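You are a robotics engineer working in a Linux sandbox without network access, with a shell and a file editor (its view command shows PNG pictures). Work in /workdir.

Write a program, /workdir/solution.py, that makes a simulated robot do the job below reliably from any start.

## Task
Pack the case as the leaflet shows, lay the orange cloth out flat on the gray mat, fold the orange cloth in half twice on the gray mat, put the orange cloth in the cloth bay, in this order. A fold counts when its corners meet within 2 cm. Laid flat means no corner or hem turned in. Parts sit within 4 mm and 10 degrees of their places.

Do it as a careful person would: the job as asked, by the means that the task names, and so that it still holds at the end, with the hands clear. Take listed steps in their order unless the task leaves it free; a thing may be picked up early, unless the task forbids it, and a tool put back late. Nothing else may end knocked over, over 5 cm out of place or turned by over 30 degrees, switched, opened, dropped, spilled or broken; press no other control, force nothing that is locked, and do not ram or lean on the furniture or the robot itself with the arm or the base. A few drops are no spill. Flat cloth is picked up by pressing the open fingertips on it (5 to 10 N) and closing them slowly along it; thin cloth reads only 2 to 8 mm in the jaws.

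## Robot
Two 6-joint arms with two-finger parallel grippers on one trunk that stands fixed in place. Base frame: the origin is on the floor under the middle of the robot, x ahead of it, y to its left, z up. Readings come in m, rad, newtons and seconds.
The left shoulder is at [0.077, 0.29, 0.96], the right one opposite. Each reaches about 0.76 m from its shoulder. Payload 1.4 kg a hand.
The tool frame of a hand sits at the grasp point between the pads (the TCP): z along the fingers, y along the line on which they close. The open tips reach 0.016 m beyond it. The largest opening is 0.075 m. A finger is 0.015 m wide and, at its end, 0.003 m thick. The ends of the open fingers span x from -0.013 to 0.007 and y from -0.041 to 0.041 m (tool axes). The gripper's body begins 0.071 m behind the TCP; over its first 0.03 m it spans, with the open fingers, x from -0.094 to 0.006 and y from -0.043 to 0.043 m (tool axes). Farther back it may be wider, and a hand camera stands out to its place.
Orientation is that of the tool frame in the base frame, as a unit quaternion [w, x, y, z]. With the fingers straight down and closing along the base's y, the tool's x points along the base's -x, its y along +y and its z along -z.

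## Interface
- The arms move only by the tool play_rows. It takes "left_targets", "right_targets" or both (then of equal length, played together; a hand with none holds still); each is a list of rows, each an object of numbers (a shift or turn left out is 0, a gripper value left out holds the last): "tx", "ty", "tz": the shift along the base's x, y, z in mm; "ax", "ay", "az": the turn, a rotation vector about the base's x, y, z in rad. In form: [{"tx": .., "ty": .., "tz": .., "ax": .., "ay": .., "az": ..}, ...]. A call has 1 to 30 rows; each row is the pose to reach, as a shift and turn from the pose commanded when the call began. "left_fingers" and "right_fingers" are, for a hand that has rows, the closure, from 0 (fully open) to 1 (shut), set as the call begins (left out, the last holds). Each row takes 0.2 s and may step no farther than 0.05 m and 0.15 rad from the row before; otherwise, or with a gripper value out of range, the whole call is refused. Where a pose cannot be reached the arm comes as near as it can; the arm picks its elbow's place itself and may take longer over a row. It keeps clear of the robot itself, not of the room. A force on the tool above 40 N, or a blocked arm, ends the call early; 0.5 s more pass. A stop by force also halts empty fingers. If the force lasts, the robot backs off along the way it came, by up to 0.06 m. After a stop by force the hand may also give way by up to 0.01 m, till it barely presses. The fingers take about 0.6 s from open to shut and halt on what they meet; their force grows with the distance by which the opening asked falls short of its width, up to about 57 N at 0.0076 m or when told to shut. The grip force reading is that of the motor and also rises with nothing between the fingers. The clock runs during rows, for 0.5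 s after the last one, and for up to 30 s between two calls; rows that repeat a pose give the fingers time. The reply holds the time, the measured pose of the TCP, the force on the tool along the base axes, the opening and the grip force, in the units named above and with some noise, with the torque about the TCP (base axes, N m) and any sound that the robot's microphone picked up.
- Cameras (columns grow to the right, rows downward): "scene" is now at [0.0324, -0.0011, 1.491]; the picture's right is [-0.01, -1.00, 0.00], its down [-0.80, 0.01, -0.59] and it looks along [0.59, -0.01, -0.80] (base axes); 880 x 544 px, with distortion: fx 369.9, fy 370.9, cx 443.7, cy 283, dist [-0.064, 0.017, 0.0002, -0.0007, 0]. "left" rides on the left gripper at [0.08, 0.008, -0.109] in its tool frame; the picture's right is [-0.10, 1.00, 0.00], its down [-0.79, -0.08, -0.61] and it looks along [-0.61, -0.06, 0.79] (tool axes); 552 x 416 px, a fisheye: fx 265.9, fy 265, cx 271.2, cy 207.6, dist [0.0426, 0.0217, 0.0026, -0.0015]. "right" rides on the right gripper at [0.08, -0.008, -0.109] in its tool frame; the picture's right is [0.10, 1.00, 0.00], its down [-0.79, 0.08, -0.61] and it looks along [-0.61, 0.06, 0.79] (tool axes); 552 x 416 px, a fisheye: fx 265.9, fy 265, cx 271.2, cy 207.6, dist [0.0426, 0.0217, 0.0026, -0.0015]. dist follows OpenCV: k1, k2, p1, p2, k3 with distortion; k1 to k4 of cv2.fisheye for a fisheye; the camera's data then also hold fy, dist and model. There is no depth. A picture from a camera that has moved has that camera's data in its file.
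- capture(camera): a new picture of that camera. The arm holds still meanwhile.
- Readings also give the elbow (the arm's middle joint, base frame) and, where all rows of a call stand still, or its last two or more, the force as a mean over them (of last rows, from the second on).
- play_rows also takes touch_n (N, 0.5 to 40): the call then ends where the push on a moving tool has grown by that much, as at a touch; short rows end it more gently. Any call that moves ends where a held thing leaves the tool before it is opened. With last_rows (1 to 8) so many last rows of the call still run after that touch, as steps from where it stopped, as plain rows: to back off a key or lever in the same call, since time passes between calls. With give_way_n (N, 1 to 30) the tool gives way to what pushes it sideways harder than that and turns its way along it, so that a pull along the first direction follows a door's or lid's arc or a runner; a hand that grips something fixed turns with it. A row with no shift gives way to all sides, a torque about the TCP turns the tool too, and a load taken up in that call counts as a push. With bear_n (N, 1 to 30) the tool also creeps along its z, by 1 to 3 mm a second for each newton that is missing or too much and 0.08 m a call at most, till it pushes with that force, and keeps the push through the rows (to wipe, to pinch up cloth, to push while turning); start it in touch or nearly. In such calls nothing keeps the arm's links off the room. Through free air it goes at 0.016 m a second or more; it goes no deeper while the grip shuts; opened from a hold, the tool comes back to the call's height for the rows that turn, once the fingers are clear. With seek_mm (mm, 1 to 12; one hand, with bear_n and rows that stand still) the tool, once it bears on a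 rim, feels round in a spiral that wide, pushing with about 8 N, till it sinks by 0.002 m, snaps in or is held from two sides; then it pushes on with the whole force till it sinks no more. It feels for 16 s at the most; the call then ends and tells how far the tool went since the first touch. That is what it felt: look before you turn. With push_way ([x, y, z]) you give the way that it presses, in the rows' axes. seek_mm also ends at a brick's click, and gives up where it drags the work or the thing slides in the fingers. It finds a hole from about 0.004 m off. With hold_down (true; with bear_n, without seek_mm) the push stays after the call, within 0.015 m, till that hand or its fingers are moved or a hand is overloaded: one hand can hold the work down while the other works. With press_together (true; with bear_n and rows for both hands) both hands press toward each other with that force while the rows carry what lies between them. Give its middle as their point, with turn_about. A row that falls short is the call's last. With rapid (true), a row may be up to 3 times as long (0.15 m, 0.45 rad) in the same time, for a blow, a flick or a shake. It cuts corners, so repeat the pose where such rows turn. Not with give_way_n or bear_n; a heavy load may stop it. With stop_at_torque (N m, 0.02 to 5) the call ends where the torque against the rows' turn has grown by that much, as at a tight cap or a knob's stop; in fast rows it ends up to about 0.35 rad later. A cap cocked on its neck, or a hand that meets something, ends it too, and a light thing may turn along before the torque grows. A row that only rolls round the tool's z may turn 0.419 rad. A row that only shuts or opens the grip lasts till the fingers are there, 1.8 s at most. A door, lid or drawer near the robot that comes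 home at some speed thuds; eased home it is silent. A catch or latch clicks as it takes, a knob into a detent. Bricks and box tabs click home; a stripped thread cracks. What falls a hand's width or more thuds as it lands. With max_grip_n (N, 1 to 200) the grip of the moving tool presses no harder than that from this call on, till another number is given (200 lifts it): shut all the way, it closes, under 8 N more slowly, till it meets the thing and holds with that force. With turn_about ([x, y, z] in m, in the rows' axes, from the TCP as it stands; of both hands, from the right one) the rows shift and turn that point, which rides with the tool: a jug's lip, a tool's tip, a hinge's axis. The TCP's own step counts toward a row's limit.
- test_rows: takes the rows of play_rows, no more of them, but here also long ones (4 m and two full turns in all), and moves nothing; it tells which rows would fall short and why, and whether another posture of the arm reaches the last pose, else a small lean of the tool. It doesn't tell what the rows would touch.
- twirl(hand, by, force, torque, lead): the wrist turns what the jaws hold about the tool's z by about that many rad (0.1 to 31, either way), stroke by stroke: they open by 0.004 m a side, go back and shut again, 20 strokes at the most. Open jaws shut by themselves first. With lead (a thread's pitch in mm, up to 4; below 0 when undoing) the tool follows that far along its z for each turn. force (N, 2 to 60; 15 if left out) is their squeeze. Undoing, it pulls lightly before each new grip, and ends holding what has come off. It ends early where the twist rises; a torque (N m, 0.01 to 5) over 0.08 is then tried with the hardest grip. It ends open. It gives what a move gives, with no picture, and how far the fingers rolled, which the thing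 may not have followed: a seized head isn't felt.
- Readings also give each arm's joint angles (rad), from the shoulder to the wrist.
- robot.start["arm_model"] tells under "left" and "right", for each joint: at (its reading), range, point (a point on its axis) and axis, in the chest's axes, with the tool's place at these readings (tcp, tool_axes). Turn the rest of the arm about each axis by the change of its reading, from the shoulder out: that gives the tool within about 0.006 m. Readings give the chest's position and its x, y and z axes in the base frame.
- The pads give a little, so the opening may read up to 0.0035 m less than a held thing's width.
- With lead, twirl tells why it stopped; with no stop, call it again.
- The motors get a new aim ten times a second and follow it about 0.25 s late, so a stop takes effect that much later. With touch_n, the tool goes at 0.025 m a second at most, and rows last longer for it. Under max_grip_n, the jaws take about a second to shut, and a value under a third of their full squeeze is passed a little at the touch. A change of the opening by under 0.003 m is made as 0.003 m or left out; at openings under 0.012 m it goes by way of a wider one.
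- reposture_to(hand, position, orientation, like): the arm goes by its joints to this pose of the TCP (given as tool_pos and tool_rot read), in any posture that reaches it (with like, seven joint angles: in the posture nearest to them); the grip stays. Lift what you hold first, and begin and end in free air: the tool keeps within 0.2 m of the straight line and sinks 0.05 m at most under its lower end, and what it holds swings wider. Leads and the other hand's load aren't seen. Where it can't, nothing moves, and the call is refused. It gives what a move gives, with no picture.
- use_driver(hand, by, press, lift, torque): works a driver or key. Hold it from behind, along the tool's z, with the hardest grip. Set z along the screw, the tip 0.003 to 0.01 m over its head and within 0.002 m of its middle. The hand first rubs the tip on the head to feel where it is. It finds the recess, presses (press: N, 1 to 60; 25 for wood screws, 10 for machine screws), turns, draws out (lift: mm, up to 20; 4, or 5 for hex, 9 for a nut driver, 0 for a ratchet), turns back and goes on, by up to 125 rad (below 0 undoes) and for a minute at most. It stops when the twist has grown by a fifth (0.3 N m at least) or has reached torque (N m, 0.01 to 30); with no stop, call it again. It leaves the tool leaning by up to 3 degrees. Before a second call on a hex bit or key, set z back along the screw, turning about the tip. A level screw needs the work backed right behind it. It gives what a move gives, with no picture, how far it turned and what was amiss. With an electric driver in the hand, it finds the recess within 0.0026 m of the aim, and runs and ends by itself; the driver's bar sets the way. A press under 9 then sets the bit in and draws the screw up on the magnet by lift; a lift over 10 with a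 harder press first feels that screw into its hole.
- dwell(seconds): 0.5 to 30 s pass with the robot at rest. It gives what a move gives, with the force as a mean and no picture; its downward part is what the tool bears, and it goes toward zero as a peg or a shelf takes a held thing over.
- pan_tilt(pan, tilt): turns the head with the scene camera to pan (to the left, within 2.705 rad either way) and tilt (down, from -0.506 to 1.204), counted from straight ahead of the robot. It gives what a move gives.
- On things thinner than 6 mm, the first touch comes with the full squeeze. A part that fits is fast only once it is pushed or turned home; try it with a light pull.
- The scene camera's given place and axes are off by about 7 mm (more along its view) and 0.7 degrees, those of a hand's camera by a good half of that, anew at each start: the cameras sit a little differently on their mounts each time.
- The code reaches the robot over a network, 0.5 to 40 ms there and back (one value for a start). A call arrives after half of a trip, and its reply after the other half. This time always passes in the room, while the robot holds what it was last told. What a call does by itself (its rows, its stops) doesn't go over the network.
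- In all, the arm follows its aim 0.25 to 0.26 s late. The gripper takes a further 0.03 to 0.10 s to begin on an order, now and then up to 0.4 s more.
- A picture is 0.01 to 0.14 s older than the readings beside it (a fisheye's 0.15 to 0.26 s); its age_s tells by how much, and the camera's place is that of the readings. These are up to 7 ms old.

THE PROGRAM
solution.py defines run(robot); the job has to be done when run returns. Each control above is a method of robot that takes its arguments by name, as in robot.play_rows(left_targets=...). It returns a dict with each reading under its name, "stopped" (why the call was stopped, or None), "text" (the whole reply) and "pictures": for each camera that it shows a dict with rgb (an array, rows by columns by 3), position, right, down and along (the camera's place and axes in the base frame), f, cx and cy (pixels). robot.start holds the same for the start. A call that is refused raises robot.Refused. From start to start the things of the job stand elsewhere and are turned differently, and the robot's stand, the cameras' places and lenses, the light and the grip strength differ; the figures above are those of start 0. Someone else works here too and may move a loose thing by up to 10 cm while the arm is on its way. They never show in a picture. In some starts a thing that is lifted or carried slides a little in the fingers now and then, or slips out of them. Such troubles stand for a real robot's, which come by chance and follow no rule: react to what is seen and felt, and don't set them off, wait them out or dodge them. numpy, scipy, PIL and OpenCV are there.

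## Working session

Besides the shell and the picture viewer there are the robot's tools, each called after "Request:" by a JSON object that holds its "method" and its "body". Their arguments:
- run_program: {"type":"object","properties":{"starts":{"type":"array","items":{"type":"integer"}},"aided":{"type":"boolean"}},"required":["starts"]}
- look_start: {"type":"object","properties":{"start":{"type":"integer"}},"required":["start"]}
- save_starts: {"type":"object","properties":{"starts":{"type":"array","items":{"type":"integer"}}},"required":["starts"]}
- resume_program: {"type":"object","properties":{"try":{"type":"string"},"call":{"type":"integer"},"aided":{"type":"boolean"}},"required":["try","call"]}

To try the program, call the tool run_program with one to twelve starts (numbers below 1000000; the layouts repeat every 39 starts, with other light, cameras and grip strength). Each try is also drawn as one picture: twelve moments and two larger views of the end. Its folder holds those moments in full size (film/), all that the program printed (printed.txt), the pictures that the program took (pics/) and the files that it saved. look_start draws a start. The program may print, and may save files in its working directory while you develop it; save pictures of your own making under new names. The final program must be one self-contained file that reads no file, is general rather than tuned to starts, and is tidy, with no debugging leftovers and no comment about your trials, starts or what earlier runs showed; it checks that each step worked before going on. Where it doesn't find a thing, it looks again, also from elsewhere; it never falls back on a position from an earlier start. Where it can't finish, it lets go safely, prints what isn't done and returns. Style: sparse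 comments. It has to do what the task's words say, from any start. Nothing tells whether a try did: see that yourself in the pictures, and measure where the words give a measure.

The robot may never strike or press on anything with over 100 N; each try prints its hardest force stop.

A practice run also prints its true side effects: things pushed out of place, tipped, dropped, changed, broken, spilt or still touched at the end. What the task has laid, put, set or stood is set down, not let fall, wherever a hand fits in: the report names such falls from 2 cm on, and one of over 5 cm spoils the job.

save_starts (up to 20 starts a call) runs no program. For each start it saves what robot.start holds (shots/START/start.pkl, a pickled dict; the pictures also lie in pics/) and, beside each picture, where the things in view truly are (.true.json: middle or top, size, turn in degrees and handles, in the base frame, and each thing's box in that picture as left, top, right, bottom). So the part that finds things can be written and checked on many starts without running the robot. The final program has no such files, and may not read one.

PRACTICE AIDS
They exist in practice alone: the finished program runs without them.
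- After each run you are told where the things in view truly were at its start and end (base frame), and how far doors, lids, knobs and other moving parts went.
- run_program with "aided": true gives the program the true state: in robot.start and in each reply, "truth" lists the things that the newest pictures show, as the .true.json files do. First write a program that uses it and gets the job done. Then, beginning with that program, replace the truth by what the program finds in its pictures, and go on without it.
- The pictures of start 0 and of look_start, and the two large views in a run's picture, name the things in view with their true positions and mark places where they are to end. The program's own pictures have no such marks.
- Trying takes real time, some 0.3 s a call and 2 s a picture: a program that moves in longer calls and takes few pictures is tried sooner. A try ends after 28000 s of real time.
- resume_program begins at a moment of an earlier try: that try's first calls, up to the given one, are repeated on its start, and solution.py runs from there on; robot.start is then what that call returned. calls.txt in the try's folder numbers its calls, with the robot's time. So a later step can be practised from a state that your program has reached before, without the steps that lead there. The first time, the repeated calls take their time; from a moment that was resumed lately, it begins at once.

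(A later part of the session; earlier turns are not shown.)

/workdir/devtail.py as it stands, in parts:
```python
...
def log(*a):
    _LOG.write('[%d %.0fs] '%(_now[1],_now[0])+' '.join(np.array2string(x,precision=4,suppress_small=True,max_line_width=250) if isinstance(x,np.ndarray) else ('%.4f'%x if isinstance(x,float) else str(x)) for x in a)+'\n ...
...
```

Request:
{"method": "run_program", "body": {"starts": [28,31,34,36,37,38,41,42,45,48,49,51], "aided": true}}

```text
start 28: the program ran to its end; ended at 761 s after 476 calls; force stops 0; side effects: none; picture: runs/050_start28/film.png
truly, at the start (base frame, m): splicing block middle [0.467, -0.464, 0.764], turned 89.0 degrees; leader roll middle [0.536, -0.378, 0.757], turned -6.0 degrees; leader roll middle [0.266, -0.557, 0.748], turned 31.0 degrees; splicing roll middle [0.345, -0.548, 0.748], turned 65.0 degrees; head brush middle [0.428, -0.575, 0.775], turned -177.0 degrees; oil bottle middle [0.481, -0.393, 0.786], turned 180.0 degrees; head cleaner bottle middle [0.487, -0.576, 0.778], turned 102.0 degrees; swab tube middle [0.432, -0.398, 0.788], turned 75.0 degrees; orange cloth middle [0.421, 0.136, 0.755], its own corners [[0.394, 0.238, 0.741], [0.428, 0.158, 0.741], [0.498, 0.041, 0.741], [0.347, 0.131, 0.741]], 28% lying open; gray mat top [0.395, 0.09, 0.74], turned -90.0 degrees; cloth bay top [0.458, -0.232, 0.753], turned -90.0 degrees; case board middle [0.395, -0.31, 0.744], turned -90.0 degrees; tape care case middle [0.395, -0.232, 0.774], turned -90.0 degrees
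truly, at the end (base frame, m): splicing block middle [0.276, -0.29, 0.768], turned 90.0 degrees; leader roll middle [0.276, -0.165, 0.779], turned 70.0 degrees; leader roll middle [0.276, -0.164, 0.795], turned 119.0 degrees; splicing roll middle [0.275, -0.225, 0.779], turned 79.0 degrees; head brush middle [0.338, -0.309, 0.788], turned -178.0 degrees; oil bottle middle [0.338, -0.215, 0.79], turned -165.0 degrees; head cleaner bottle middle [0.338, -0.163, 0.791], turned 174.0 degrees; swab tube middle [0.339, -0.264, 0.792], turned 180.0 degrees; orange cloth middle [0.458, -0.224, 0.758], its own corners [[0.404, -0.155, 0.76], [0.399, -0.156, 0.759], [0.385, -0.172, 0.764], [0.405, -0.159, 0.76]], 27% lying open; gray mat top [0.395, 0.09, 0.74], turned -90.0 degrees; cloth bay top [0.458, -0.232, 0.753], turned -90.0 degrees; case board middle [0.395, -0.31, 0.744], turned -90.0 degrees
Trying again: the cloth was not pinched
The case is packed and the cloth lies folded in its bay.

start 31: the program did not end by itself; ended at 399 s after 253 calls; force stops 0; side effects: none; picture: runs/050_start31/film.png
truly, at the start (base frame, m): splicing block middle [0.329, -0.454, 0.764], turned -162.0 degrees; leader roll middle [0.483, -0.611, 0.748], turned -159.0 degrees; leader roll middle [0.354, -0.624, 0.748], turned 83.0 degrees; splicing roll middle [0.249, -0.475, 0.757], turned 120.0 degrees; head brush middle [0.344, -0.568, 0.775], turned 106.0 degrees; oil bottle middle [0.548, -0.607, 0.777], turned -173.0 degrees; head cleaner bottle middle [0.496, -0.449, 0.787], turned 163.0 degrees; swab tube middle [0.492, -0.537, 0.788], turned -17.0 degrees; orange cloth middle [0.424, 0.144, 0.753], its own corners [[0.421, 0.253, 0.744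], [0.437, 0.176, 0.74], [0.516, 0.043, 0.743], [0.369, 0.176, 0.742]], 28% lying open; gray mat top [0.395, 0.04, 0.74], turned -90.0 degrees; cloth bay top [0.458, -0.282, 0.753], turned -90.0 degrees; case board middle [0.395, -0.36, 0.744], turned -90.0 degrees; tape care case middle [0.395, -0.282, 0.774], turned -90.0 degrees
truly, at the end (base frame, m): splicing block middle [0.276, -0.34, 0.768], turned 90.0 degrees; leader roll middle [0.276, -0.215, 0.779], turned 65.0 degrees; leader roll middle [0.276, -0.215, 0.795], turned 125.0 degrees; splicing roll middle [0.276, -0.275, 0.779], turned 76.0 degrees; head brush middle [0.339, -0.358, 0.788], turned 152.0 degrees; oil bottle middle [0.34, -0.264, 0.79], turned -143.0 degrees; head cleaner bottle middle [0.338, -0.212, 0.791], turned -136.0 degrees; swab tube middle [0.338, -0.314, 0.792], turned 83.0 degrees; orange cloth middle [0.482, 0.093, 0.747], its own corners [[0.556, 0.205, 0.743], [0.475, 0.13, 0.741], [0.544, -0.06, 0.742], [0.352, 0.094, 0.741]], 44% lying open; gray mat top [0.395, 0.04, 0.74], turned -90.0 degrees; cloth bay top [0.459, -0.282, 0.753], turned -90.0 degrees; tape care case middle [0.395, -0.282, 0.774], turned -90.0 degrees; case board middle [0.395, -0.36, 0.744], turned -90.0 degrees; case leaflet middle [0.719, -0.189, 0.873], turned -100.0 degrees

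start 34: the program ran to its end; ended at 1021 s after 680 calls; force stops 0; side effects: none; picture: runs/050_start34/film.png
truly, at the start (base frame, m): splicing block middle [0.247, -0.453, 0.764], turned -20.0 degrees; leader roll middle [0.357, -0.382, 0.757], turned -90.0 degrees; leader roll middle [0.277, -0.382, 0.757], turned -90.0 degrees; splicing roll middle [0.455, -0.549, 0.748], turned 53.0 degrees; head brush middle [0.488, -0.375, 0.784], turned -180.0 degrees; oil bottle middle [0.498, -0.468, 0.786], turned -62.0 degrees; head cleaner bottle middle [0.37, -0.484, 0.787], turned 62.0 degrees; swab tube middle [0.349, -0.55, 0.779], turned 126.0 degrees; orange cloth middle [0.368, 0.132, 0.756], its own corners [[0.347, 0.232, 0.741], [0.365, 0.144, 0.74], [0.442, 0.051, 0.741], [0.295, 0.105, 0.74]], 24% lying open; gray mat top [0.395, 0.09, 0.74], turned -90.0 degrees; cloth bay top [0.458, -0.232, 0.753], turned -90.0 degrees; case board middle [0.395, -0.31, 0.744], turned -90.0 degrees; tape care case middle [0.395, -0.232, 0.774], turned -90.0 degrees
truly, at the end (base frame, m): splicing block middle [0.276, -0.291, 0.768], turned 90.0 degrees; leader roll middle [0.276, -0.165, 0.779], turned -14.0 degrees; leader roll middle [0.277, -0.166, 0.795], turned -26.0 degrees; splicing roll middle [0.277, -0.224, 0.779], turned 148.0 degrees; head brush middle [0.339, -0.31, 0.788], turned -104.0 degrees; oil bottle middle [0.339, -0.216, 0.79], turned -32.0 degrees; head cleaner bottle middle [0.338, -0.163, 0.791], turned 138.0 degrees; swab tube middle [0.338, -0.263, 0.792], turned -99.0 degrees; orange cloth middle [0.463, -0.226, 0.757], its own corners [[0.4, -0.156, 0.754], [0.398, -0.171, 0.754], [0.406, -0.156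, 0.757], [0.415, -0.156, 0.756]], 26% lying open; gray mat top [0.395, 0.09, 0.74], turned -90.0 degrees; cloth bay top [0.459, -0.232, 0.753], turned -90.0 degrees; case board middle [0.395, -0.31, 0.744], turned -90.0 degrees
Trying again: the splicing block does not go in
Trying again: the head brush does not go in
Trying again: the head brush was not gripped
The case is packed and the cloth lies folded in its bay.

start 36: the program ran to its end; ended at 700 s after 452 calls; force stops 0; side effects: none; picture: runs/050_start36/film.png
truly, at the start (base frame, m): splicing block middle [0.222, -0.617, 0.755], turned -83.0 degrees; leader roll middle [0.307, -0.432, 0.757], turned -90.0 degrees; leader roll middle [0.399, -0.629, 0.748], turned -75.0 degrees; splicing roll middle [0.381, -0.498, 0.757], turned -62.0 degrees; head brush middle [0.239, -0.495, 0.784], turned 70.0 degrees; oil bottle middle [0.461, -0.476, 0.786], turned -167.0 degrees; head cleaner bottle middle [0.461, -0.428, 0.787], turned -90.0 degrees; swab tube middle [0.453, -0.593, 0.755], turned 3.0 degrees; orange cloth middle [0.301, 0.116, 0.756], its own corners [[0.278, 0.211, 0.741], [0.311, 0.139, 0.741], [0.381, 0.046, 0.741], [0.208, 0.057, 0.741]], 28% lying open; gray mat top [0.345, 0.04, 0.74], turned -90.0 degrees; cloth bay top [0.408, -0.282, 0.753], turned -90.0 degrees; case board middle [0.345, -0.36, 0.744], turned -90.0 degrees; tape care case middle [0.345, -0.282, 0.774], turned -90.0 degrees; case leaflet middle [0.685, -0.045, 0.873], turned -97.0 degrees
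truly, at the end (base frame, m): splicing block middle [0.226, -0.341, 0.768], turned -90.0 degrees; leader roll middle [0.226, -0.215, 0.779], turned -15.0 degrees; leader roll middle [0.225, -0.215, 0.795], turned -24.0 degrees; splicing roll middle [0.226, -0.275, 0.779], turned -37.0 degrees; head brush middle [0.289, -0.357, 0.788], turned 99.0 degrees; oil bottle middle [0.288, -0.264, 0.79], turned -78.0 degrees; head cleaner bottle middle [0.288, -0.213, 0.791], turned -33.0 degrees; swab tube middle [0.288, -0.312, 0.792], turned -126.0 degrees; orange cloth middle [0.405, -0.27, 0.757], its own corners [[0.336, -0.201, 0.754], [0.339, -0.219, 0.758], [0.343, -0.206, 0.76], [0.346, -0.208, 0.756]], 27% lying open; gray mat top [0.345, 0.04, 0.74], turned -90.0 degrees; cloth bay top [0.408, -0.282, 0.753], turned -90.0 degrees; case board middle [0.345, -0.36, 0.744], turned -90.0 degrees; tape care case middle [0.345, -0.282, 0.774], turned -90.0 degrees
Trying again: a part was moved
Trying again: the splicing block is not at its place
The case is packed and the cloth lies folded in its bay.

start 37: the program ran to its end; ended at 831 s after 515 calls; force stops 0; side effects: none; picture: runs/050_start37/film.png
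truly, at the start (base frame, m): splicing block middle [0.43, -0.371, 0.764], turned -70.0 degrees; leader roll middle [0.357, -0.282, 0.757], turned -90.0 degrees; leader roll middle [0.277, -0.282, 0.757], turned -90.0 degrees; splicing roll middle [0.365, -0.469, 0.748], turned 58.0 degrees; head brush middle [0.349, -0.351, 0.784], turned 146.0 degrees; oil bottle middle [0.527, -0.438, 0.777], turned -156.0 degrees; head cleaner bottle middle [0.289, -0.451, 0.778], turned 155.0 degrees; swab tube middle [0.427, -0.281, 0.788], turned -4.0 degrees; orange cloth middle [0.327, 0.265, 0.756], its own corners [[0.343, 0.397, 0.749], [0.349, 0.295, 0.741], [0.391, 0.179, 0.741], [0.238, 0.235, 0.74]], 26% lying open; gray mat top [0.395, 0.19, 0.74], turned -90.0 degrees; cloth bay top [0.458, -0.132, 0.753], turned -90.0 degrees; case board middle [0.395, -0.21, 0.744], turned -90.0 degrees; tape care case middle [0.395, -0.132, 0.774], turned -90.0 degrees; case leaflet middle [0.689, -0.024, 0.873], turned -88.0 degrees
truly, at the end (base frame, m): splicing block middle [0.275, -0.191, 0.768], turned 90.0 degrees; leader roll middle [0.275, -0.065, 0.779], turned -88.0 degrees; leader roll middle [0.276, -0.065, 0.795], turned 4.0 degrees; splicing roll middle [0.276, -0.124, 0.779], turned 168.0 degrees; head brush middle [0.339, -0.209, 0.788], turned 176.0 degrees; oil bottle middle [0.338, -0.115, 0.79], turned -113.0 degrees; head cleaner bottle middle [0.339, -0.063, 0.791], turned -133.0 degrees; swab tube middle [0.34, -0.164, 0.792], turned 75.0 degrees; orange cloth middle [0.478, 0.135, 0.749], its own corners [[0.554, 0.029, 0.741], [0.384, 0.137, 0.759], [0.558, 0.277, 0.741], [0.381, 0.145, 0.76]], 39% lying open; gray mat top [0.395, 0.19, 0.74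], turned -90.0 degrees; cloth bay top [0.458, -0.132, 0.753], turned -90.0 degrees; tape care case middle [0.395, -0.132, 0.774], turned -90.0 degrees; case board middle [0.395, -0.21, 0.744], turned -90.0 degrees; case leaflet middle [0.689, -0.024, 0.873], turned -88.0 degrees
The fold is not true; starting over.

start 38: the program ran to its end; ended at 657 s after 427 calls; force stops 1, the hardest at 40 N; side effects: none; picture: runs/050_start38/film.png
truly, at the start (base frame, m): splicing block middle [0.242, -0.442, 0.764], turned -81.0 degrees; leader roll middle [0.267, -0.328, 0.757], turned -71.0 degrees; leader roll middle [0.46, -0.516, 0.748], turned 61.0 degrees; splicing roll middle [0.317, -0.41, 0.757], turned -90.0 degrees; head brush middle [0.34, -0.459, 0.775], turned -100.0 degrees; oil bottle middle [0.37, -0.364, 0.786], turned -145.0 degrees; head cleaner bottle middle [0.477, -0.371, 0.787], turned -36.0 degrees; swab tube middle [0.327, -0.522, 0.779], turned -66.0 degrees; orange cloth middle [0.354, 0.149, 0.756], its own corners [[0.312, 0.244, 0.741], [0.357, 0.175, 0.74], [0.441, 0.103, 0.741], [0.264, 0.095, 0.741]], 29% lying open; gray mat top [0.345, 0.14, 0.74], turned -90.0 degrees; cloth bay top [0.408, -0.182, 0.753], turned -90.0 degrees; tape care case middle [0.345, -0.182, 0.774], turned -90.0 degrees; case board middle [0.345, -0.26, 0.744], turned -90.0 degrees; case leaflet middle [0.652, 0.02, 0.873], turned -85.0 degrees
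truly, at the end (base frame, m): splicing block middle [0.227, -0.242, 0.768], turned 90.0 degrees; leader roll middle [0.226, -0.115, 0.779], turned -69.0 degrees; leader roll middle [0.227, -0.115, 0.795], turned 138.0 degrees; splicing roll middle [0.227, -0.176, 0.779], turned -26.0 degrees; head brush middle [0.289, -0.259, 0.788], turned -115.0 degrees; oil bottle middle [0.288, -0.166, 0.79], turned -102.0 degrees; head cleaner bottle middle [0.288, -0.114, 0.791], turned 25.0 degrees; swab tube middle [0.289, -0.213, 0.792], turned 73.0 degrees; orange cloth middle [0.402, -0.176, 0.757], its own corners [[0.338, -0.11, 0.761], [0.345, -0.115, 0.756], [0.336, -0.115, 0.754], [0.335, -0.12, 0.76]], 25% lying open; gray mat top [0.345, 0.14, 0.74], turned -90.0 degrees; cloth bay top [0.409, -0.183, 0.753], turned -90.0 degrees; case board middle [0.345, -0.26, 0.744], turned -90.0 degrees
Trying again: a part was moved
The case is packed and the cloth lies folded in its bay.

start 41: the program did not end by itself; ended at 590 s after 392 calls; force stops 0; side effects: none; picture: runs/050_start41/film.png
truly, at the start (base frame, m): splicing block middle [0.448, -0.397, 0.764], turned -48.0 degrees; leader roll middle [0.485, -0.504, 0.748], turned -138.0 degrees; leader roll middle [0.38, -0.495, 0.748], turned 165.0 degrees; splicing roll middle [0.307, -0.44, 0.757], turned -14.0 degrees; head brush middle [0.379, -0.392, 0.784], turned 73.0 degrees; oil bottle middle [0.32, -0.354, 0.786], turned 80.0 degrees; head cleaner bottle middle [0.461, -0.328, 0.787], turned -90.0 degrees; swab tube middle [0.235, -0.524, 0.779], turned -110.0 degrees; orange cloth middle [0.361, 0.221, 0.756], its own corners [[0.362, 0.337, 0.741], [0.387,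 0.263, 0.741], [0.438, 0.139, 0.741], [0.259, 0.183, 0.741]], 30% lying open; gray mat top [0.345, 0.14, 0.74], turned -90.0 degrees; cloth bay top [0.408, -0.182, 0.753], turned -90.0 degrees; case board middle [0.345, -0.26, 0.744], turned -90.0 degrees; tape care case middle [0.345, -0.182, 0.774], turned -90.0 degrees; case leaflet middle [0.683, 0.076, 0.873], turned -77.0 degrees; blue t-shirt middle [0.635, -0.446, 0.775], its own corners (two of the hem, then the upper outer ends) [[0.63, -0.527, 0.742], [0.612, -0.451, 0.741], [0.733, -0.43, 0.741], [0.562, -0.507, 0.743]], the middle of its top edge [0.688, -0.354, 0.742], 17% lying open
truly, at the end (base frame, m): splicing block middle [0.226, -0.241, 0.768], turned 90.0 degrees; leader roll middle [0.225, -0.115, 0.779], turned 43.0 degrees; leader roll middle [0.225, -0.115, 0.795], turned -97.0 degrees; splicing roll middle [0.226, -0.174, 0.779], turned 30.0 degrees; oil bottle middle [0.289, -0.165, 0.79], turned 146.0 degrees; head cleaner bottle middle [0.288, -0.113, 0.791], turned 30.0 degrees; swab tube middle [0.289, -0.214, 0.792], turned 25.0 degrees; orange cloth middle [0.338, 0.17, 0.745], its own corners [[0.272, 0.235, 0.748], [0.286, 0.231, 0.743], [0.27, 0.228, 0.742], [0.266, 0.222, 0.743]], 26% lying open; gray mat top [0.345, 0.14, 0.74], turned -90.0 degrees; cloth bay top [0.409, -0.182, 0.753], turned -90.0 degrees; tape care case middle [0.345, -0.182, 0.774], turned -90.0 degrees; case leaflet middle [0.683, 0.076, 0.873], turned -77.0 degrees; case board middle [0.345, -0.26, 0.744], turned -90.0 degrees

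start 42: the program ran to its end; ended at 896 s after 544 calls; force stops 0; side effects: none; picture: runs/050_start42/film.png
truly, at the start (base frame, m): splicing block middle [0.323, -0.416, 0.764], turned 90.0 degrees; leader roll middle [0.268, -0.556, 0.748], turned -142.0 degrees; leader roll middle [0.523, -0.379, 0.757], turned 112.0 degrees; splicing roll middle [0.547, -0.539, 0.748], turned -173.0 degrees; head brush middle [0.456, -0.412, 0.784], turned 61.0 degrees; oil bottle middle [0.259, -0.397, 0.786], turned 119.0 degrees; head cleaner bottle middle [0.523, -0.471, 0.787], turned 88.0 degrees; swab tube middle [0.363, -0.564, 0.779], turned 91.0 degrees; orange cloth middle [0.419, 0.144, 0.754], its own corners [[0.42, 0.259, 0.741], [0.439, 0.182, 0.741], [0.5, 0.057, 0.741], [0.34, 0.143, 0.741]], 28% lying open; gray mat top [0.395, 0.09, 0.74], turned -90.0 degrees; cloth bay top [0.458, -0.232, 0.753], turned -90.0 degrees; case board middle [0.395, -0.31, 0.744], turned -90.0 degrees; tape care case middle [0.395, -0.232, 0.774], turned -90.0 degrees
truly, at the end (base frame, m): splicing block middle [0.275, -0.291, 0.768], turned -90.0 degrees; leader roll middle [0.276, -0.165, 0.779], turned 8.0 degrees; leader roll middle [0.277, -0.165, 0.795], turned 156.0 degrees; splicing roll middle [0.276, -0.225, 0.779], turned -74.0 degrees; head brush middle [0.338, -0.309, 0.788], turned 123.0 degrees; oil bottle middle [0.339, -0.214, 0.79], turned 165.0 degrees; head cleaner bottle middle [0.338, -0.163, 0.791], turned 148.0 degrees; swab tube middle [0.339, -0.264, 0.792], turned -134.0 degrees; orange cloth middle [0.339, 0.035, 0.748], its own corners [[0.26, 0.103, 0.741], [0.472, 0.104, 0.741], [0.448, -0.09, 0.741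], [0.259, 0.073, 0.741]], 46% lying open; gray mat top [0.395, 0.09, 0.74], turned -90.0 degrees; cloth bay top [0.458, -0.232, 0.753], turned -90.0 degrees; tape care case middle [0.395, -0.232, 0.774], turned -90.0 degrees; case board middle [0.395, -0.31, 0.744], turned -90.0 degrees; case leaflet middle [0.733, -0.079, 0.873], turned -94.0 degrees
The fold is not true; starting over.

start 45: the program ran to its end; ended at 930 s after 583 calls; force stops 0; side effects: none; picture: runs/050_start45/film.png
truly, at the start (base frame, m): splicing block middle [0.253, -0.384, 0.764], turned -163.0 degrees; leader roll middle [0.263, -0.578, 0.748], turned -25.0 degrees; leader roll middle [0.364, -0.57, 0.748], turned -159.0 degrees; splicing roll middle [0.536, -0.4, 0.757], turned 122.0 degrees; head brush middle [0.448, -0.585, 0.775], turned 120.0 degrees; oil bottle middle [0.404, -0.463, 0.786], turned -113.0 degrees; head cleaner bottle middle [0.503, -0.544, 0.778], turned 130.0 degrees; swab tube middle [0.324, -0.455, 0.788], turned 171.0 degrees; orange cloth middle [0.33, 0.126, 0.756], its own corners [[0.322, 0.25, 0.741], [0.338, 0.147, 0.741], [0.403, 0.054, 0.741], [0.244, 0.099, 0.74]], 26% lying open; gray mat top [0.395, 0.09, 0.74], turned -90.0 degrees; cloth bay top [0.458, -0.232, 0.753], turned -90.0 degrees; case board middle [0.395, -0.31, 0.744], turned -90.0 degrees; tape care case middle [0.395, -0.232, 0.774], turned -90.0 degrees
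truly, at the end (base frame, m): splicing block middle [0.276, -0.29, 0.768], turned -90.0 degrees; leader roll middle [0.276, -0.164, 0.779], turned 95.0 degrees; leader roll middle [0.276, -0.165, 0.795], turned -132.0 degrees; splicing roll middle [0.275, -0.224, 0.779], turned -165.0 degrees; head brush middle [0.338, -0.308, 0.788], turned 150.0 degrees; oil bottle middle [0.338, -0.214, 0.79], turned -102.0 degrees; head cleaner bottle middle [0.338, -0.163, 0.791], turned -156.0 degrees; swab tube middle [0.339, -0.263, 0.792], turned -73.0 degrees; orange cloth middle [0.465, 0.118, 0.744], its own corners [[0.591, 0.066, 0.744], [0.581, 0.168, 0.741], [0.348, 0.062, 0.741], [0.409, 0.028, 0.741]], 59% lying open; gray mat top [0.395, 0.09, 0.74], turned -90.0 degrees; cloth bay top [0.459, -0.232, 0.753], turned -90.0 degrees; tape care case middle [0.395, -0.232, 0.774], turned -90.0 degrees; case board middle [0.395, -0.31, 0.744], turned -90.0 degrees; case leaflet middle [0.706, -0.111, 0.873], turned -84.0 degrees
The fold is not true; starting over.

start 48: the program ran to its end; ended at 655 s after 409 calls; force stops 1, the hardest at 40 N; side effects: none; picture: runs/050_start48/film.png
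truly, at the start (base frame, m): splicing block middle [0.489, -0.558, 0.755], turned -77.0 degrees; leader roll middle [0.381, -0.564, 0.748], turned 41.0 degrees; leader roll middle [0.272, -0.558, 0.748], turned 138.0 degrees; splicing roll middle [0.47, -0.383, 0.757], turned 163.0 degrees; head brush middle [0.35, -0.387, 0.784], turned -105.0 degrees; oil bottle middle [0.209, -0.446, 0.786], turned -150.0 degrees; head cleaner bottle middle [0.294, -0.384, 0.787], turned 141.0 degrees; swab tube middle [0.309, -0.463, 0.788], turned 141.0 degrees; orange cloth middle [0.372, 0.218, 0.756], its own corners [[0.36, 0.32, 0.741], [0.374, 0.24, 0.74], [0.439, 0.13, 0.741], [0.285, 0.199, 0.741]], 27% lying open; gray mat top [0.345, 0.09, 0.74], turned -90.0 degrees; cloth bay top [0.408, -0.232, 0.753], turned -90.0 degrees; case board middle [0.345, -0.31, 0.744], turned -90.0 degrees; tape care case middle [0.345, -0.232, 0.774], turned -90.0 degrees; case leaflet middle [0.654, -0.079, 0.873], turned -87.0 degrees
truly, at the end (base frame, m): splicing block middle [0.226, -0.291, 0.768], turned 90.0 degrees; leader roll middle [0.227, -0.164, 0.779], turned 125.0 degrees; leader roll middle [0.226, -0.165, 0.795], turned -148.0 degrees; splicing roll middle [0.226, -0.225, 0.779], turned -165.0 degrees; head brush middle [0.29, -0.307, 0.788], turned -90.0 degrees; oil bottle middle [0.288, -0.213, 0.79], turned -90.0 degrees; head cleaner bottle middle [0.289, -0.163, 0.791], turned -156.0 degrees; swab tube middle [0.288, -0.264, 0.792], turned -100.0 degrees; orange cloth middle [0.402, -0.223, 0.757], its own corners [[0.332, -0.158, 0.754], [0.338, -0.171, 0.756], [0.344, -0.155, 0.76], [0.337, -0.162, 0.756]], 25% lying open; gray mat top [0.345, 0.09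, 0.74], turned -90.0 degrees; cloth bay top [0.408, -0.232, 0.753], turned -90.0 degrees; case board middle [0.345, -0.31, 0.744], turned -90.0 degrees; tape care case middle [0.345, -0.232, 0.774], turned -90.0 degrees
Trying again: the splicing block is not at its place
The case is packed and the cloth lies folded in its bay.

start 49: the program ran to its end; ended at 842 s after 536 calls; force stops 1, the hardest at 40 N; side effects: none; picture: runs/050_start49/film.png
truly, at the start (base frame, m): splicing block middle [0.281, -0.46, 0.764], turned 0.0 degrees; leader roll middle [0.431, -0.379, 0.757], turned 7.0 degrees; leader roll middle [0.346, -0.383, 0.757], turned -125.0 degrees; splicing roll middle [0.528, -0.412, 0.757], turned 89.0 degrees; head brush middle [0.487, -0.362, 0.784], turned 162.0 degrees; oil bottle middle [0.314, -0.545, 0.777], turned 132.0 degrees; head cleaner bottle middle [0.486, -0.548, 0.778], turned 30.0 degrees; swab tube middle [0.389, -0.555, 0.779], turned -140.0 degrees; orange cloth middle [0.354, 0.154, 0.755], its own corners [[0.346, 0.254, 0.741], [0.366, 0.173, 0.741], [0.411, 0.068, 0.741], [0.278, 0.156, 0.741]], 27% lying open; gray mat top [0.395, 0.09, 0.74], turned -90.0 degrees; cloth bay top [0.458, -0.232, 0.753], turned -90.0 degrees; case board middle [0.395, -0.31, 0.744], turned -90.0 degrees; tape care case middle [0.395, -0.232, 0.774], turned -90.0 degrees
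truly, at the end (base frame, m): splicing block middle [0.276, -0.291, 0.768], turned 90.0 degrees; leader roll middle [0.276, -0.165, 0.779], turned 178.0 degrees; leader roll middle [0.276, -0.165, 0.795], turned -65.0 degrees; splicing roll middle [0.277, -0.224, 0.779], turned 179.0 degrees; head brush middle [0.338, -0.308, 0.788], turned 162.0 degrees; oil bottle middle [0.338, -0.215, 0.79], turned 162.0 degrees; head cleaner bottle middle [0.338, -0.163, 0.791], turned 106.0 degrees; swab tube middle [0.339, -0.264, 0.792], turned -20.0 degrees; orange cloth middle [0.39, 0.051, 0.742], its own corners [[0.509, -0.091, 0.741], [0.264, -0.069, 0.741], [0.276, 0.192, 0.742], [0.526, 0.175, 0.743]], 95% lying open; gray mat top [0.395, 0.09, 0.74], turned -90.0 degrees; cloth bay top [0.459, -0.232, 0.753], turned -90.0 degrees; tape care case middle [0.395, -0.232, 0.774], turned -90.0 degrees; case board middle [0.395, -0.31, 0.744], turned -90.0 degrees; case leaflet middle [0.684, -0.175, 0.873], turned -90.0 degrees
The fold is not true; starting over.

start 51: the program ran to its end; ended at 823 s after 550 calls; force stops 0; side effects: none; picture: runs/050_start51/film.png
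truly, at the start (base frame, m): splicing block middle [0.504, -0.57, 0.755], turned -23.0 degrees; leader roll middle [0.275, -0.577, 0.748], turned 87.0 degrees; leader roll middle [0.277, -0.382, 0.757], turned -90.0 degrees; splicing roll middle [0.275, -0.452, 0.757], turned 13.0 degrees; head brush middle [0.405, -0.396, 0.784], turned -63.0 degrees; oil bottle middle [0.543, -0.462, 0.786], turned 142.0 degrees; head cleaner bottle middle [0.341, -0.408, 0.787], turned 49.0 degrees; swab tube middle [0.427, -0.571, 0.779], turned -154.0 degrees; orange cloth middle [0.366, 0.144, 0.755], its own corners [[0.359, 0.244, 0.741], [0.369, 0.162, 0.74], [0.434, 0.044, 0.741], [0.264, 0.13, 0.74]], 30% lying open; gray mat top [0.395, 0.09, 0.74], turned -90.0 degrees; cloth bay top [0.458, -0.232, 0.753], turned -90.0 degrees; case board middle [0.395, -0.31, 0.744], turned -90.0 degrees; tape care case middle [0.395, -0.232, 0.774], turned -90.0 degrees
truly, at the end (base frame, m): splicing block middle [0.276, -0.291, 0.768], turned 90.0 degrees; leader roll middle [0.277, -0.164, 0.779], turned -168.0 degrees; leader roll middle [0.276, -0.164, 0.795], turned 38.0 degrees; splicing roll middle [0.276, -0.224, 0.779], turned 94.0 degrees; head brush middle [0.339, -0.308, 0.788], turned -47.0 degrees; oil bottle middle [0.339, -0.215, 0.79], turned 172.0 degrees; head cleaner bottle middle [0.341, -0.163, 0.791], turned 110.0 degrees; swab tube middle [0.339, -0.264, 0.792], turned -33.0 degrees; orange cloth middle [0.45, -0.219, 0.757], its own corners [[0.38, -0.16, 0.754], [0.375, -0.175, 0.756], [0.379, -0.161, 0.759], [0.392, -0.16, 0.756]], 26% lying open; gray mat top [0.395, 0.09, 0.74], turned -90.0 degrees; cloth bay top [0.459, -0.232, 0.753], turned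 -90.0 degrees; case board middle [0.395, -0.31, 0.744], turned -90.0 degrees
Trying again: the splicing block does not go in
Trying again: a part was moved
The case is packed and the cloth lies folded in its bay.
```

```bash
cd /workdir; for s in 31 41; do echo "== $s"; ls runs/050_start$s; tail -5 runs/050_start$s/printed.txt | cut -c1-300; tail -6 runs/050_start$s/log.txt | cut -c1-250; tail -3 runs/050_start$s/calls.txt | cut -c1-200; done; free -g; nproc
```

```text
== 31
calls.txt
cp_packed.pkl
film
film.png
log.txt
pics
printed.txt
solution.py
[243 381s]   carried left 0.0030 12.3000 miss [ 2.8 -2.3  5.8] F [-0.6  0.4  2.2]
[243 381s]   carried right 0.0014 51.0000 miss [3.7 0.2 0.8] F [5.  1.4 1. ]
[247 386s]   slid left [ 2.  7. -1.] [3. 4. 0.] [-2.   2.   5.7]
[247 386s]   slid right [ 4. -6.  1.] [ 3. -4.  0.] [ 3.4 -1.3  5. ]
[251 392s]  TRUE open 0.4400 top 0.7740 corners [[161, 165, 3], [80, 90, 1], [149, -100, 2], [-43, 54, 1]]
[251 392s] area 0.439 2(146,-99 a59 f3.6) x(161,124 a132 f3.2) 0(159,167 a83 f1.2) 3(-44,53 a99 f0.6) 
251 392.2 s capture
252 398.7 s capture
253 399.0 s capture
== 41
calls.txt
cp_f1.pkl
cp_f2.pkl
cp_flat.pkl
cp_packed.pkl
film
film.png
log.txt
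pics
printed.txt
solution.py
[384 576s]   carried left 0.0241 0.0000 miss [-1.5 -2.4 -0.6] F [ 1.8 -1.8 -2.4]
[388 582s]  TRUE open 0.2600 top 0.7590 corners [[-73, 95, 8], [-59, 91, 3], [-75, 88, 2], [-79, 82, 3]]
[388 582s]  MEET [ 7.3  9.4 15.2 15.4 16.3 21.9]
[388 582s] area 0.259 x(-68,-39 a91 f0.3) x(70,-29 a88 f0.4) x(56,103 a93 f0.9) 0(-70,99 a98 f1.5) [139 133 127 138]
[388 582s] checkpoint f2 call 388
[388 582s] press [('right', [-27, -26], [0.06, 0.15, -0.18], [0.0, 0.0, 0.0]), ('left', [-19, 68], [-0.0, -0.15, 0.6], [-0.0, -0.15, 0.6])] cost 0.0752
390 590.3 s play_rows
391 590.3 s capture
392 590.4 s capture
               total        used        free      shared  buff/cache   available
Mem:               3           0           2           0           0           3
Swap:              0           0           0
2
```

```bash
cd /workdir; python3 rel.py 050 | sed 's/| top[^|]*//g; s/| hel[^|]*//g; s/| arr[^|]*//g; s/| lat[^|]*//g; s/| way[^|]*//g'; grep -hE "late TRUE|trailed TRUE|misses" runs/050_start28/log.txt | cut -c1-200
```

```text
050_start28  {3.3@16} | - 10,7,-1 14,0,12 4,2,19 [21] L137 135 131 119 | shu 9,8,0 11,2,7 2,4,13 [15] | - 9,9,-1 11,1,9 3,3,16 [19] L131 135 129 122 | shu 9,9,-1 10,2,3 1,2,12 [16] | bay 5,1,1 6,-3,1 -14,-16,5 [25]
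050_start34  {2.9@8} | - 17,0,1 7,3,2 1,-9,2 [18] L138 125 134 132 | shu 16,2,1 5,4,2 0,-10,1 [20] | bay 15,0,2 6,0,3 -2,-15,0 [22]
050_start36  {2.4@51} | - 13,-1,1 8,6,8 5,-2,6 [13] L139 131 136 131 | shu 12,-1,2 8,6,9 5,-7,6 [13] | bay 10,-7,2 7,-5,6 3,-18,4 [18]
050_start37  {2.8@50} | - 9,1,1 0,-2,11 8,-1,6 [13] L139 134 132 126 | shu 9,1,1 0,-1,10 6,-6,7 [12] | bay 4,4,-4 5,0,7 -8,-52,4 [57] | - 4,4,-4 5,0,7 -8,-52,4 [57] L134 132 117 116 BAD
050_start38  {2.2@55} | - 9,-1,2 1,5,9 -4,-3,6 [13] L138 133 130 131 | shu 9,0,2 1,4,9 -4,-7,6 [15] | bay 9,0,2 2,5,7 -1,-5,6 [11]
050_start41  {2.8@5} | - 16,3,1 2,7,6 -4,-6,1 [21] L139 133 127 138
050_start42  {2.5@12} | - 13,3,2 6,6,8 3,2,10 [13] L143 131 129 128 | shu 13,3,2 5,6,6 2,-2,8 [13] | bay 12,4,2 8,3,6 2,-22,3 [27] | - 12,4,2 8,3,6 2,-22,3 [27] L132 138 133 146 BAD
050_start45  {3.2@7} | - 10,0,3 1,26,0 0,21,0 [27] L142 152 120 141 BAD
050_start48  {2.8@6} | - 5,-4,2 10,14,6 2,-2,2 [19] L139 134 116 142 | shu 6,-4,2 9,11,6 1,-6,2 [19] | bay 5,-4,2 12,3,6 6,-13,2 [17]
050_start49  {2.7@14} | - 14,-1,2 3,10,6 -2,2,2 [16] L139 137 121 136 | shu 13,-1,2 0,6,6 -4,-6,1 [17] | bay 12,1,2 -4,-2,2 -4,-12,-1 [20] | - 12,1,2 -4,-2,2 -4,-12,-1 [20] BAD
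050_start51  {2.9@10} | - 13,-2,3 0,6,8 -4,-2,6 [17] L139 141 124 137 | shu 12,-1,3 -1,2,8 -4,-11,5 [18] | bay 12,0,2 -1,-1,5 -5,-15,2 [22]
[384 621s] trailed TRUE open 0.5600 top 0.8560 corners [[33, 108, 94], [-101, 94, 11], [-98, -164, 1], [35, -152, 97]]
[384 621s]    misses {'left': [1.0, -11.0], 'right': [2.0, -13.0]}
[386 623s] late TRUE open 0.5000 top 0.8040 corners [[-37, 99, 43], [-98, 93, 11], [-105, -164, 1], [-34, -165, 41]]
[386 623s]    misses {'left': [22.0, -2.0], 'right': [10.0, 1.0]}
```

```bash
cd /workdir; dmesg 2>/dev/null | tail -3; cat > f1b.py <<'E'
# fold 1: bottom corners' movement at the late look and at the end; top relative to bottom
import sys,re,glob,ast,numpy as np
for run in sys.argv[1:]:
  for d in sorted(glob.glob('runs/%s*'%run)):
    st=None
    for l in open(d+'/log.txt'):
        m=re.match(r'\[(\d+) \d+s\] (.*?) ?TRUE open (\S+) top \S+ corners (.*)',l)
        if m:
            c=np.array(ast.literal_eval(m[4])); note=m[2].strip(); last=c
            if st is not None:
                st[note]=c[order]
                if not note:
                    if 'trailed' in st:
                        t,e=st['trailed'],st['']; f=lambda a:'%d,%d'%tuple(a[:2]); la=st.get('late',t)
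                        print(d[5:].ljust(12),'late B',f(la[0]-t[0]),f(la[3]-t[3]),'T-B',f(la[1]-la[0]),f(la[2]-la[3]),'| end B',f(e[0]-t[0]),f(e[3]-t[3]),'| T-B',f(e[1]-e[0]),f(e[2]-e[3]),'| spans',e[1,1]-e[2,1],e[0,1]-e[3,1],' '.join(ms))
                    st=None
        elif 'checkpoint flat' in l:
            k=np.argsort(last[:,0]); near=k[:2][np.argsort(last[k[:2],1])]; far=k[2:][np.argsort(last[k[2:],1])]; order=[far[1],near[1],near[0],far[0]]; st={}; ms=[]
        elif st is not None and 'misses' in l: ms.append(re.sub(r"'\w+':|\.0| ",'',l.split('misses')[1].strip()))
E
python3 f1b.py 050; python3 f1b.py 049
```

```text
050_start28  late B 3,-1 -7,0 T-B 61,6 71,-1 | end B -12,-2 -21,5 | T-B 12,3 24,3 | spans 251 251 {[1,-11],[2,-13]} {[22,-2],[10,1]}
050_start34  late B -7,1 4,1 T-B 71,0 55,-6 | end B -23,0 -14,1 | T-B 19,-1 9,-2 | spans 262 261 {[-10,12],[-9,9]} {[11,1],[22,-0]}
050_start36  late B -6,1 2,1 T-B 68,-1 56,-3 | end B -22,0 -13,1 | T-B 18,-3 8,-2 | spans 261 262 {[-11,8],[-10,4]} {[13,1],[19,0]}
050_start37  late B 0,0 0,0 T-B 63,-1 64,-3 | end B -19,-5 10,-4 | T-B 12,0 29,4 | spans 257 261 {[-2,-1],[-1,-4]} {[17,1],[17,0]}
050_start38  late B -1,0 0,0 T-B 63,-1 66,-2 | end B -19,-1 -18,3 | T-B 14,0 16,-4 | spans 264 260 {[-11,3],[-5,-1]} {[13,2],[17,0]}
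050_start41  late B -2,1 2,-1 T-B 62,-1 60,-3 | end B -22,-3 -16,2 | T-B 18,1 15,-5 | spans 263 257 {[-6,9],[-4,4]} {[14,1],[18,-1]}
050_start42  late B -5,1 5,1 T-B 72,2 57,-4 | end B -19,-1 -16,2 | T-B 14,1 11,-3 | spans 262 258 {[-7,5],[-7,4]} {[12,1],[21,0]}
050_start45  late B -5,1 4,1 T-B 70,-1 57,-7 | end B -18,4 -12,3 | T-B 16,-8 11,-3 | spans 258 263 {[-9,10],[-9,7]} {[11,0],[21,-0]}
050_start48  late B -2,0 1,0 T-B 64,-2 57,-5 | end B -14,1 -18,2 | T-B 11,-6 14,-6 | spans 261 261 {[-13,6],[-5,2]} {[16,1],[18,-0]}
050_start49  late B -4,1 2,0 T-B 65,-2 57,-2 | end B -16,0 -13,0 | T-B 18,-3 8,-2 | spans 261 262 {[-11,9],[-13,4]} {[12,2],[20,-0]}
050_start51  late B -4,1 3,0 T-B 62,-1 60,-3 | end B -21,1 -12,2 | T-B 16,-3 8,-1 | spans 258 260 {[-18,8],[-11,4]} {[12,1],[20,1]}
049_start0   late B 0,0 0,0 T-B 145,-9 145,2 | end B -19,-1 6,2 | T-B 0,0 10,5 | spans 255 260 {[-12,6],[-12,2]}
049_start0   late B 0,0 0,0 T-B 151,0 140,4 | end B -8,1 -16,2 | T-B -7,-2 -2,-1 | spans 261 262 {[-13,-1],[-5,-4]}
049_start1   late B 0,0 0,0 T-B 139,-1 144,3 | end B -11,-1 -23,0 | T-B -6,1 1,1 | spans 258 258 {[-8,-1],[-13,-3]}
049_start11  late B 0,0 0,0 T-B 138,5 128,12 | end B -19,-1 -16,-1 | T-B 2,3 -3,8 | spans 260 265 {[-1,-7],[4,-13]}
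049_start14  late B 0,0 0,0 T-B 131,-19 147,-19 | end B -21,1 -11,0 | T-B 3,-11 -4,-10 | spans 261 262 {[2,18],[-7,15]}
049_start14  late B 0,0 0,0 T-B 134,-7 136,-7 | end B -17,-2 -18,0 | T-B 3,0 -1,-3 | spans 263 260 {[-3,8],[-4,4]}
049_start19  late B 0,0 0,0 T-B 137,4 132,4 | end B -18,0 -20,-1 | T-B 0,5 -1,4 | spans 261 260 {[-1,-4],[-2,-6]}
049_start25  late B 0,0 0,0 T-B 149,-6 147,0 | end B -22,0 -14,1 | T-B 2,-1 -5,0 | spans 260 261 {[-18,5],[-13,-1]}
049_start32  late B 0,0 0,0 T-B 147,0 154,9 | end B -12,-4 -16,1 | T-B -6,4 -2,4 | spans 257 257 {[-13,-6],[-14,-8]}
049_start33  late B 0,0 0,0 T-B 140,-8 149,-8 | end B -24,2 -13,3 | T-B 4,-7 -1,-8 | spans 258 257 {[-7,6],[-9,7]}
049_start35  late B 0,0 0,0 T-B 131,-19 142,-18 | end B -20,1 -11,-1 | T-B 1,-6 -6,1 | spans 253 260 {[4,15],[-8,16]}
049_start4   late B 0,0 0,0 T-B 130,4 134,3 | end B -12,0 -20,1 | T-B -5,-1 -1,3 | spans 256 260 {[0,-2],[-2,-3]}
049_start7   late B 0,0 0,0 T-B 140,-7 140,-8 | end B -18,1 -16,1 | T-B 3,-4 2,-6 | spans 263 261 {[-8,7],[-0,5]}
049_start7   late B 0,0 0,0 T-B 132,-1 134,4 | end B -13,0 -17,0 | T-B -7,2 -4,6 | spans 257 261 {[-3,-5],[-5,-3]}
```

```bash
cd /workdir; cat > st.py <<'E'
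# stow: shift of LT, RT, RB against LB (x,y) since the mat, at each moment
import sys,re,glob,ast,numpy as np
for run in sys.argv[1:]:
  for d in sorted(glob.glob('runs/%s*'%run)):
    base=None; out=''
    for l in open(d+'/log.txt'):
        m=re.match(r'\[(\d+) \d+s\] (.*?) ?TRUE open (\S+) top \S+ corners (.*)',l)
        if m:
            c=np.array(ast.literal_eval(m[4])); note=m[2].strip(); last=c
            if base is not None:
                if note:
                    r=(c[o]-c[o[0]])-(base[o]-base[o[0]]); out+=' | %s %d,%d %d,%d @%d,%d'%(note[0],*r[2,:2],*r[3,:2],c[o[0],1],c[o[0],2])
                if note=='bay' or not note:
                    if 'b' in out: print(d[9:],out)
                    base=None
        elif 'checkpoint flat' in l:
            k=np.argsort(last[:,0]); near=k[:2][np.argsort(last[k[:2],1])]; far=k[2:][np.argsort(last[k[2:],1])]; o=[far[1],near[1],near[0],far[0]]
        elif 'checkpoint f2' in l: base=last; out=''
E
python3 st.py 050; grep -h "in bay" runs/050*/log.txt | cut -c1-120
```

```text
start28  | s -1,1 -2,-1 @100,6 | w -1,1 -3,-5 @-29,7 | w -1,3 -6,-3 @-75,6 | w -1,2 -7,-2 @-118,5 | w -2,2 -12,-3 @-182,1 | w -5,-2 -18,-16 @-223,24 | w -5,-3 -17,-19 @-248,19 | b -5,-4 -17,-19 @-246,19
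start34  | s -2,1 -1,-1 @144,1 | w -1,1 0,-2 @-19,1 | w 0,1 -1,-2 @-69,1 | w -1,1 -2,-1 @-113,1 | w 0,-2 -2,-3 @-175,1 | w -3,-3 -5,-2 @-223,26 | w -1,-3 -3,-6 @-245,14 | b -1,-3 -3,-6 @-246,14
start36  | s 0,0 0,-5 @181,1 | w 1,-5 1,-10 @-14,2 | w 1,-6 0,-10 @-66,2 | w 1,-6 -1,-11 @-115,2 | w -1,-10 -3,-11 @-170,1 | w -2,-8 -3,-13 @-223,25 | w -1,-11 -2,-16 @-244,14 | b -1,-11 -2,-16 @-241,14
start37  | s 0,1 -2,-5 @79,1 | w 6,-1 18,-48 @-50,1 | w 6,-1 6,-53 @-80,1 | w 6,0 3,-45 @-131,1 | w 6,11 -4,-37 @-185,2 | w 7,2 -16,-47 @-229,35 | w 4,2 -15,-49 @-250,31 | b 5,2 -16,-51 @-248,28
start38  | s 0,-1 0,-4 @89,1 | w 0,-1 3,-5 @-29,1 | w 1,0 2,-4 @-77,1 | w 1,0 2,-4 @-125,1 | w 2,8 2,8 @-191,1 | w 1,1 3,-1 @-234,14 | w 0,0 3,-3 @-260,14 | b 1,0 3,-2 @-255,14
start42  | s -1,0 -1,-4 @122,2 | w 0,-2 8,-21 @-43,2 | w 1,-2 3,-21 @-75,3 | w 1,-3 3,-21 @-118,3 | w 2,-2 1,-18 @-172,2 | w 2,-5 1,-26 @-225,18 | w 2,-4 1,-27 @-250,15 | b 2,-3 -1,-24 @-252,15
start48  | s -1,-3 -1,-4 @140,1 | w 2,-9 3,-11 @-12,1 | w 2,-9 3,-10 @-73,1 | w 2,-8 3,-10 @-120,1 | w 2,-10 2,-10 @-177,1 | w 2,-12 3,-10 @-225,14 | w 2,-10 4,-10 @-250,14 | b 2,-11 4,-11 @-248,14
start49  | s -3,-4 -2,-8 @134,1 | w -5,-11 -1,-15 @-30,1 | w -5,-11 -2,-14 @-80,1 | w -6,-10 -3,-14 @-127,1 | w -6,0 -5,-4 @-198,5 | w -7,-12 -4,-15 @-237,14 | w -8,-13 -4,-16 @-264,14 | b -7,-12 -2,-14 @-265,14
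start51  | s -1,-4 0,-9 @136,1 | w 0,-7 5,-13 @-32,1 | w 0,-7 3,-12 @-78,1 | w 0,-6 2,-11 @-127,1 | w -2,-1 0,-3 @-191,1 | w -2,-7 0,-13 @-233,14 | w -2,-8 1,-14 @-260,14 | b -1,-7 -1,-13 @-250,14
[476 761s] in bay 0.2558 [-0.0726 -0.0595] [0.07   0.0777] [0.1317 0.1302 0.1239 0.1328]
[680 1021s] in bay 0.2640 [-0.0655 -0.0641] [0.0795 0.077 ] [0.1368 0.1313 0.1401 0.1394]
[452 700s] in bay 0.2677 [-0.0734 -0.0592] [0.0688 0.0834] [0.1376 0.1308 0.1328 0.1418]
[438 698s] in bay 0.2407 [-0.1142 -0.0573] [0.0505 0.0895] [0.1154 0.13   0.1145 0.1331]
[427 657s] in bay 0.2515 [-0.0747 -0.0623] [0.0672 0.0717] [0.1348 0.1287 0.1364 0.1356]
[428 690s] in bay 0.2653 [-0.0827 -0.0663] [0.067  0.0864] [0.1268 0.1331 0.1239 0.1432]
[409 655s] in bay 0.2620 [-0.0774 -0.0603] [0.0666 0.0767] [0.1345 0.1321 0.1368 0.1377]
[418 658s] in bay 0.2458 [-0.0819 -0.0683] [0.0661 0.0766] 
[550 823s] in bay 0.2557 [-0.0816 -0.0614] [0.0714 0.0854] [0.1371 0.1203 0.1298 0.138 ]
```

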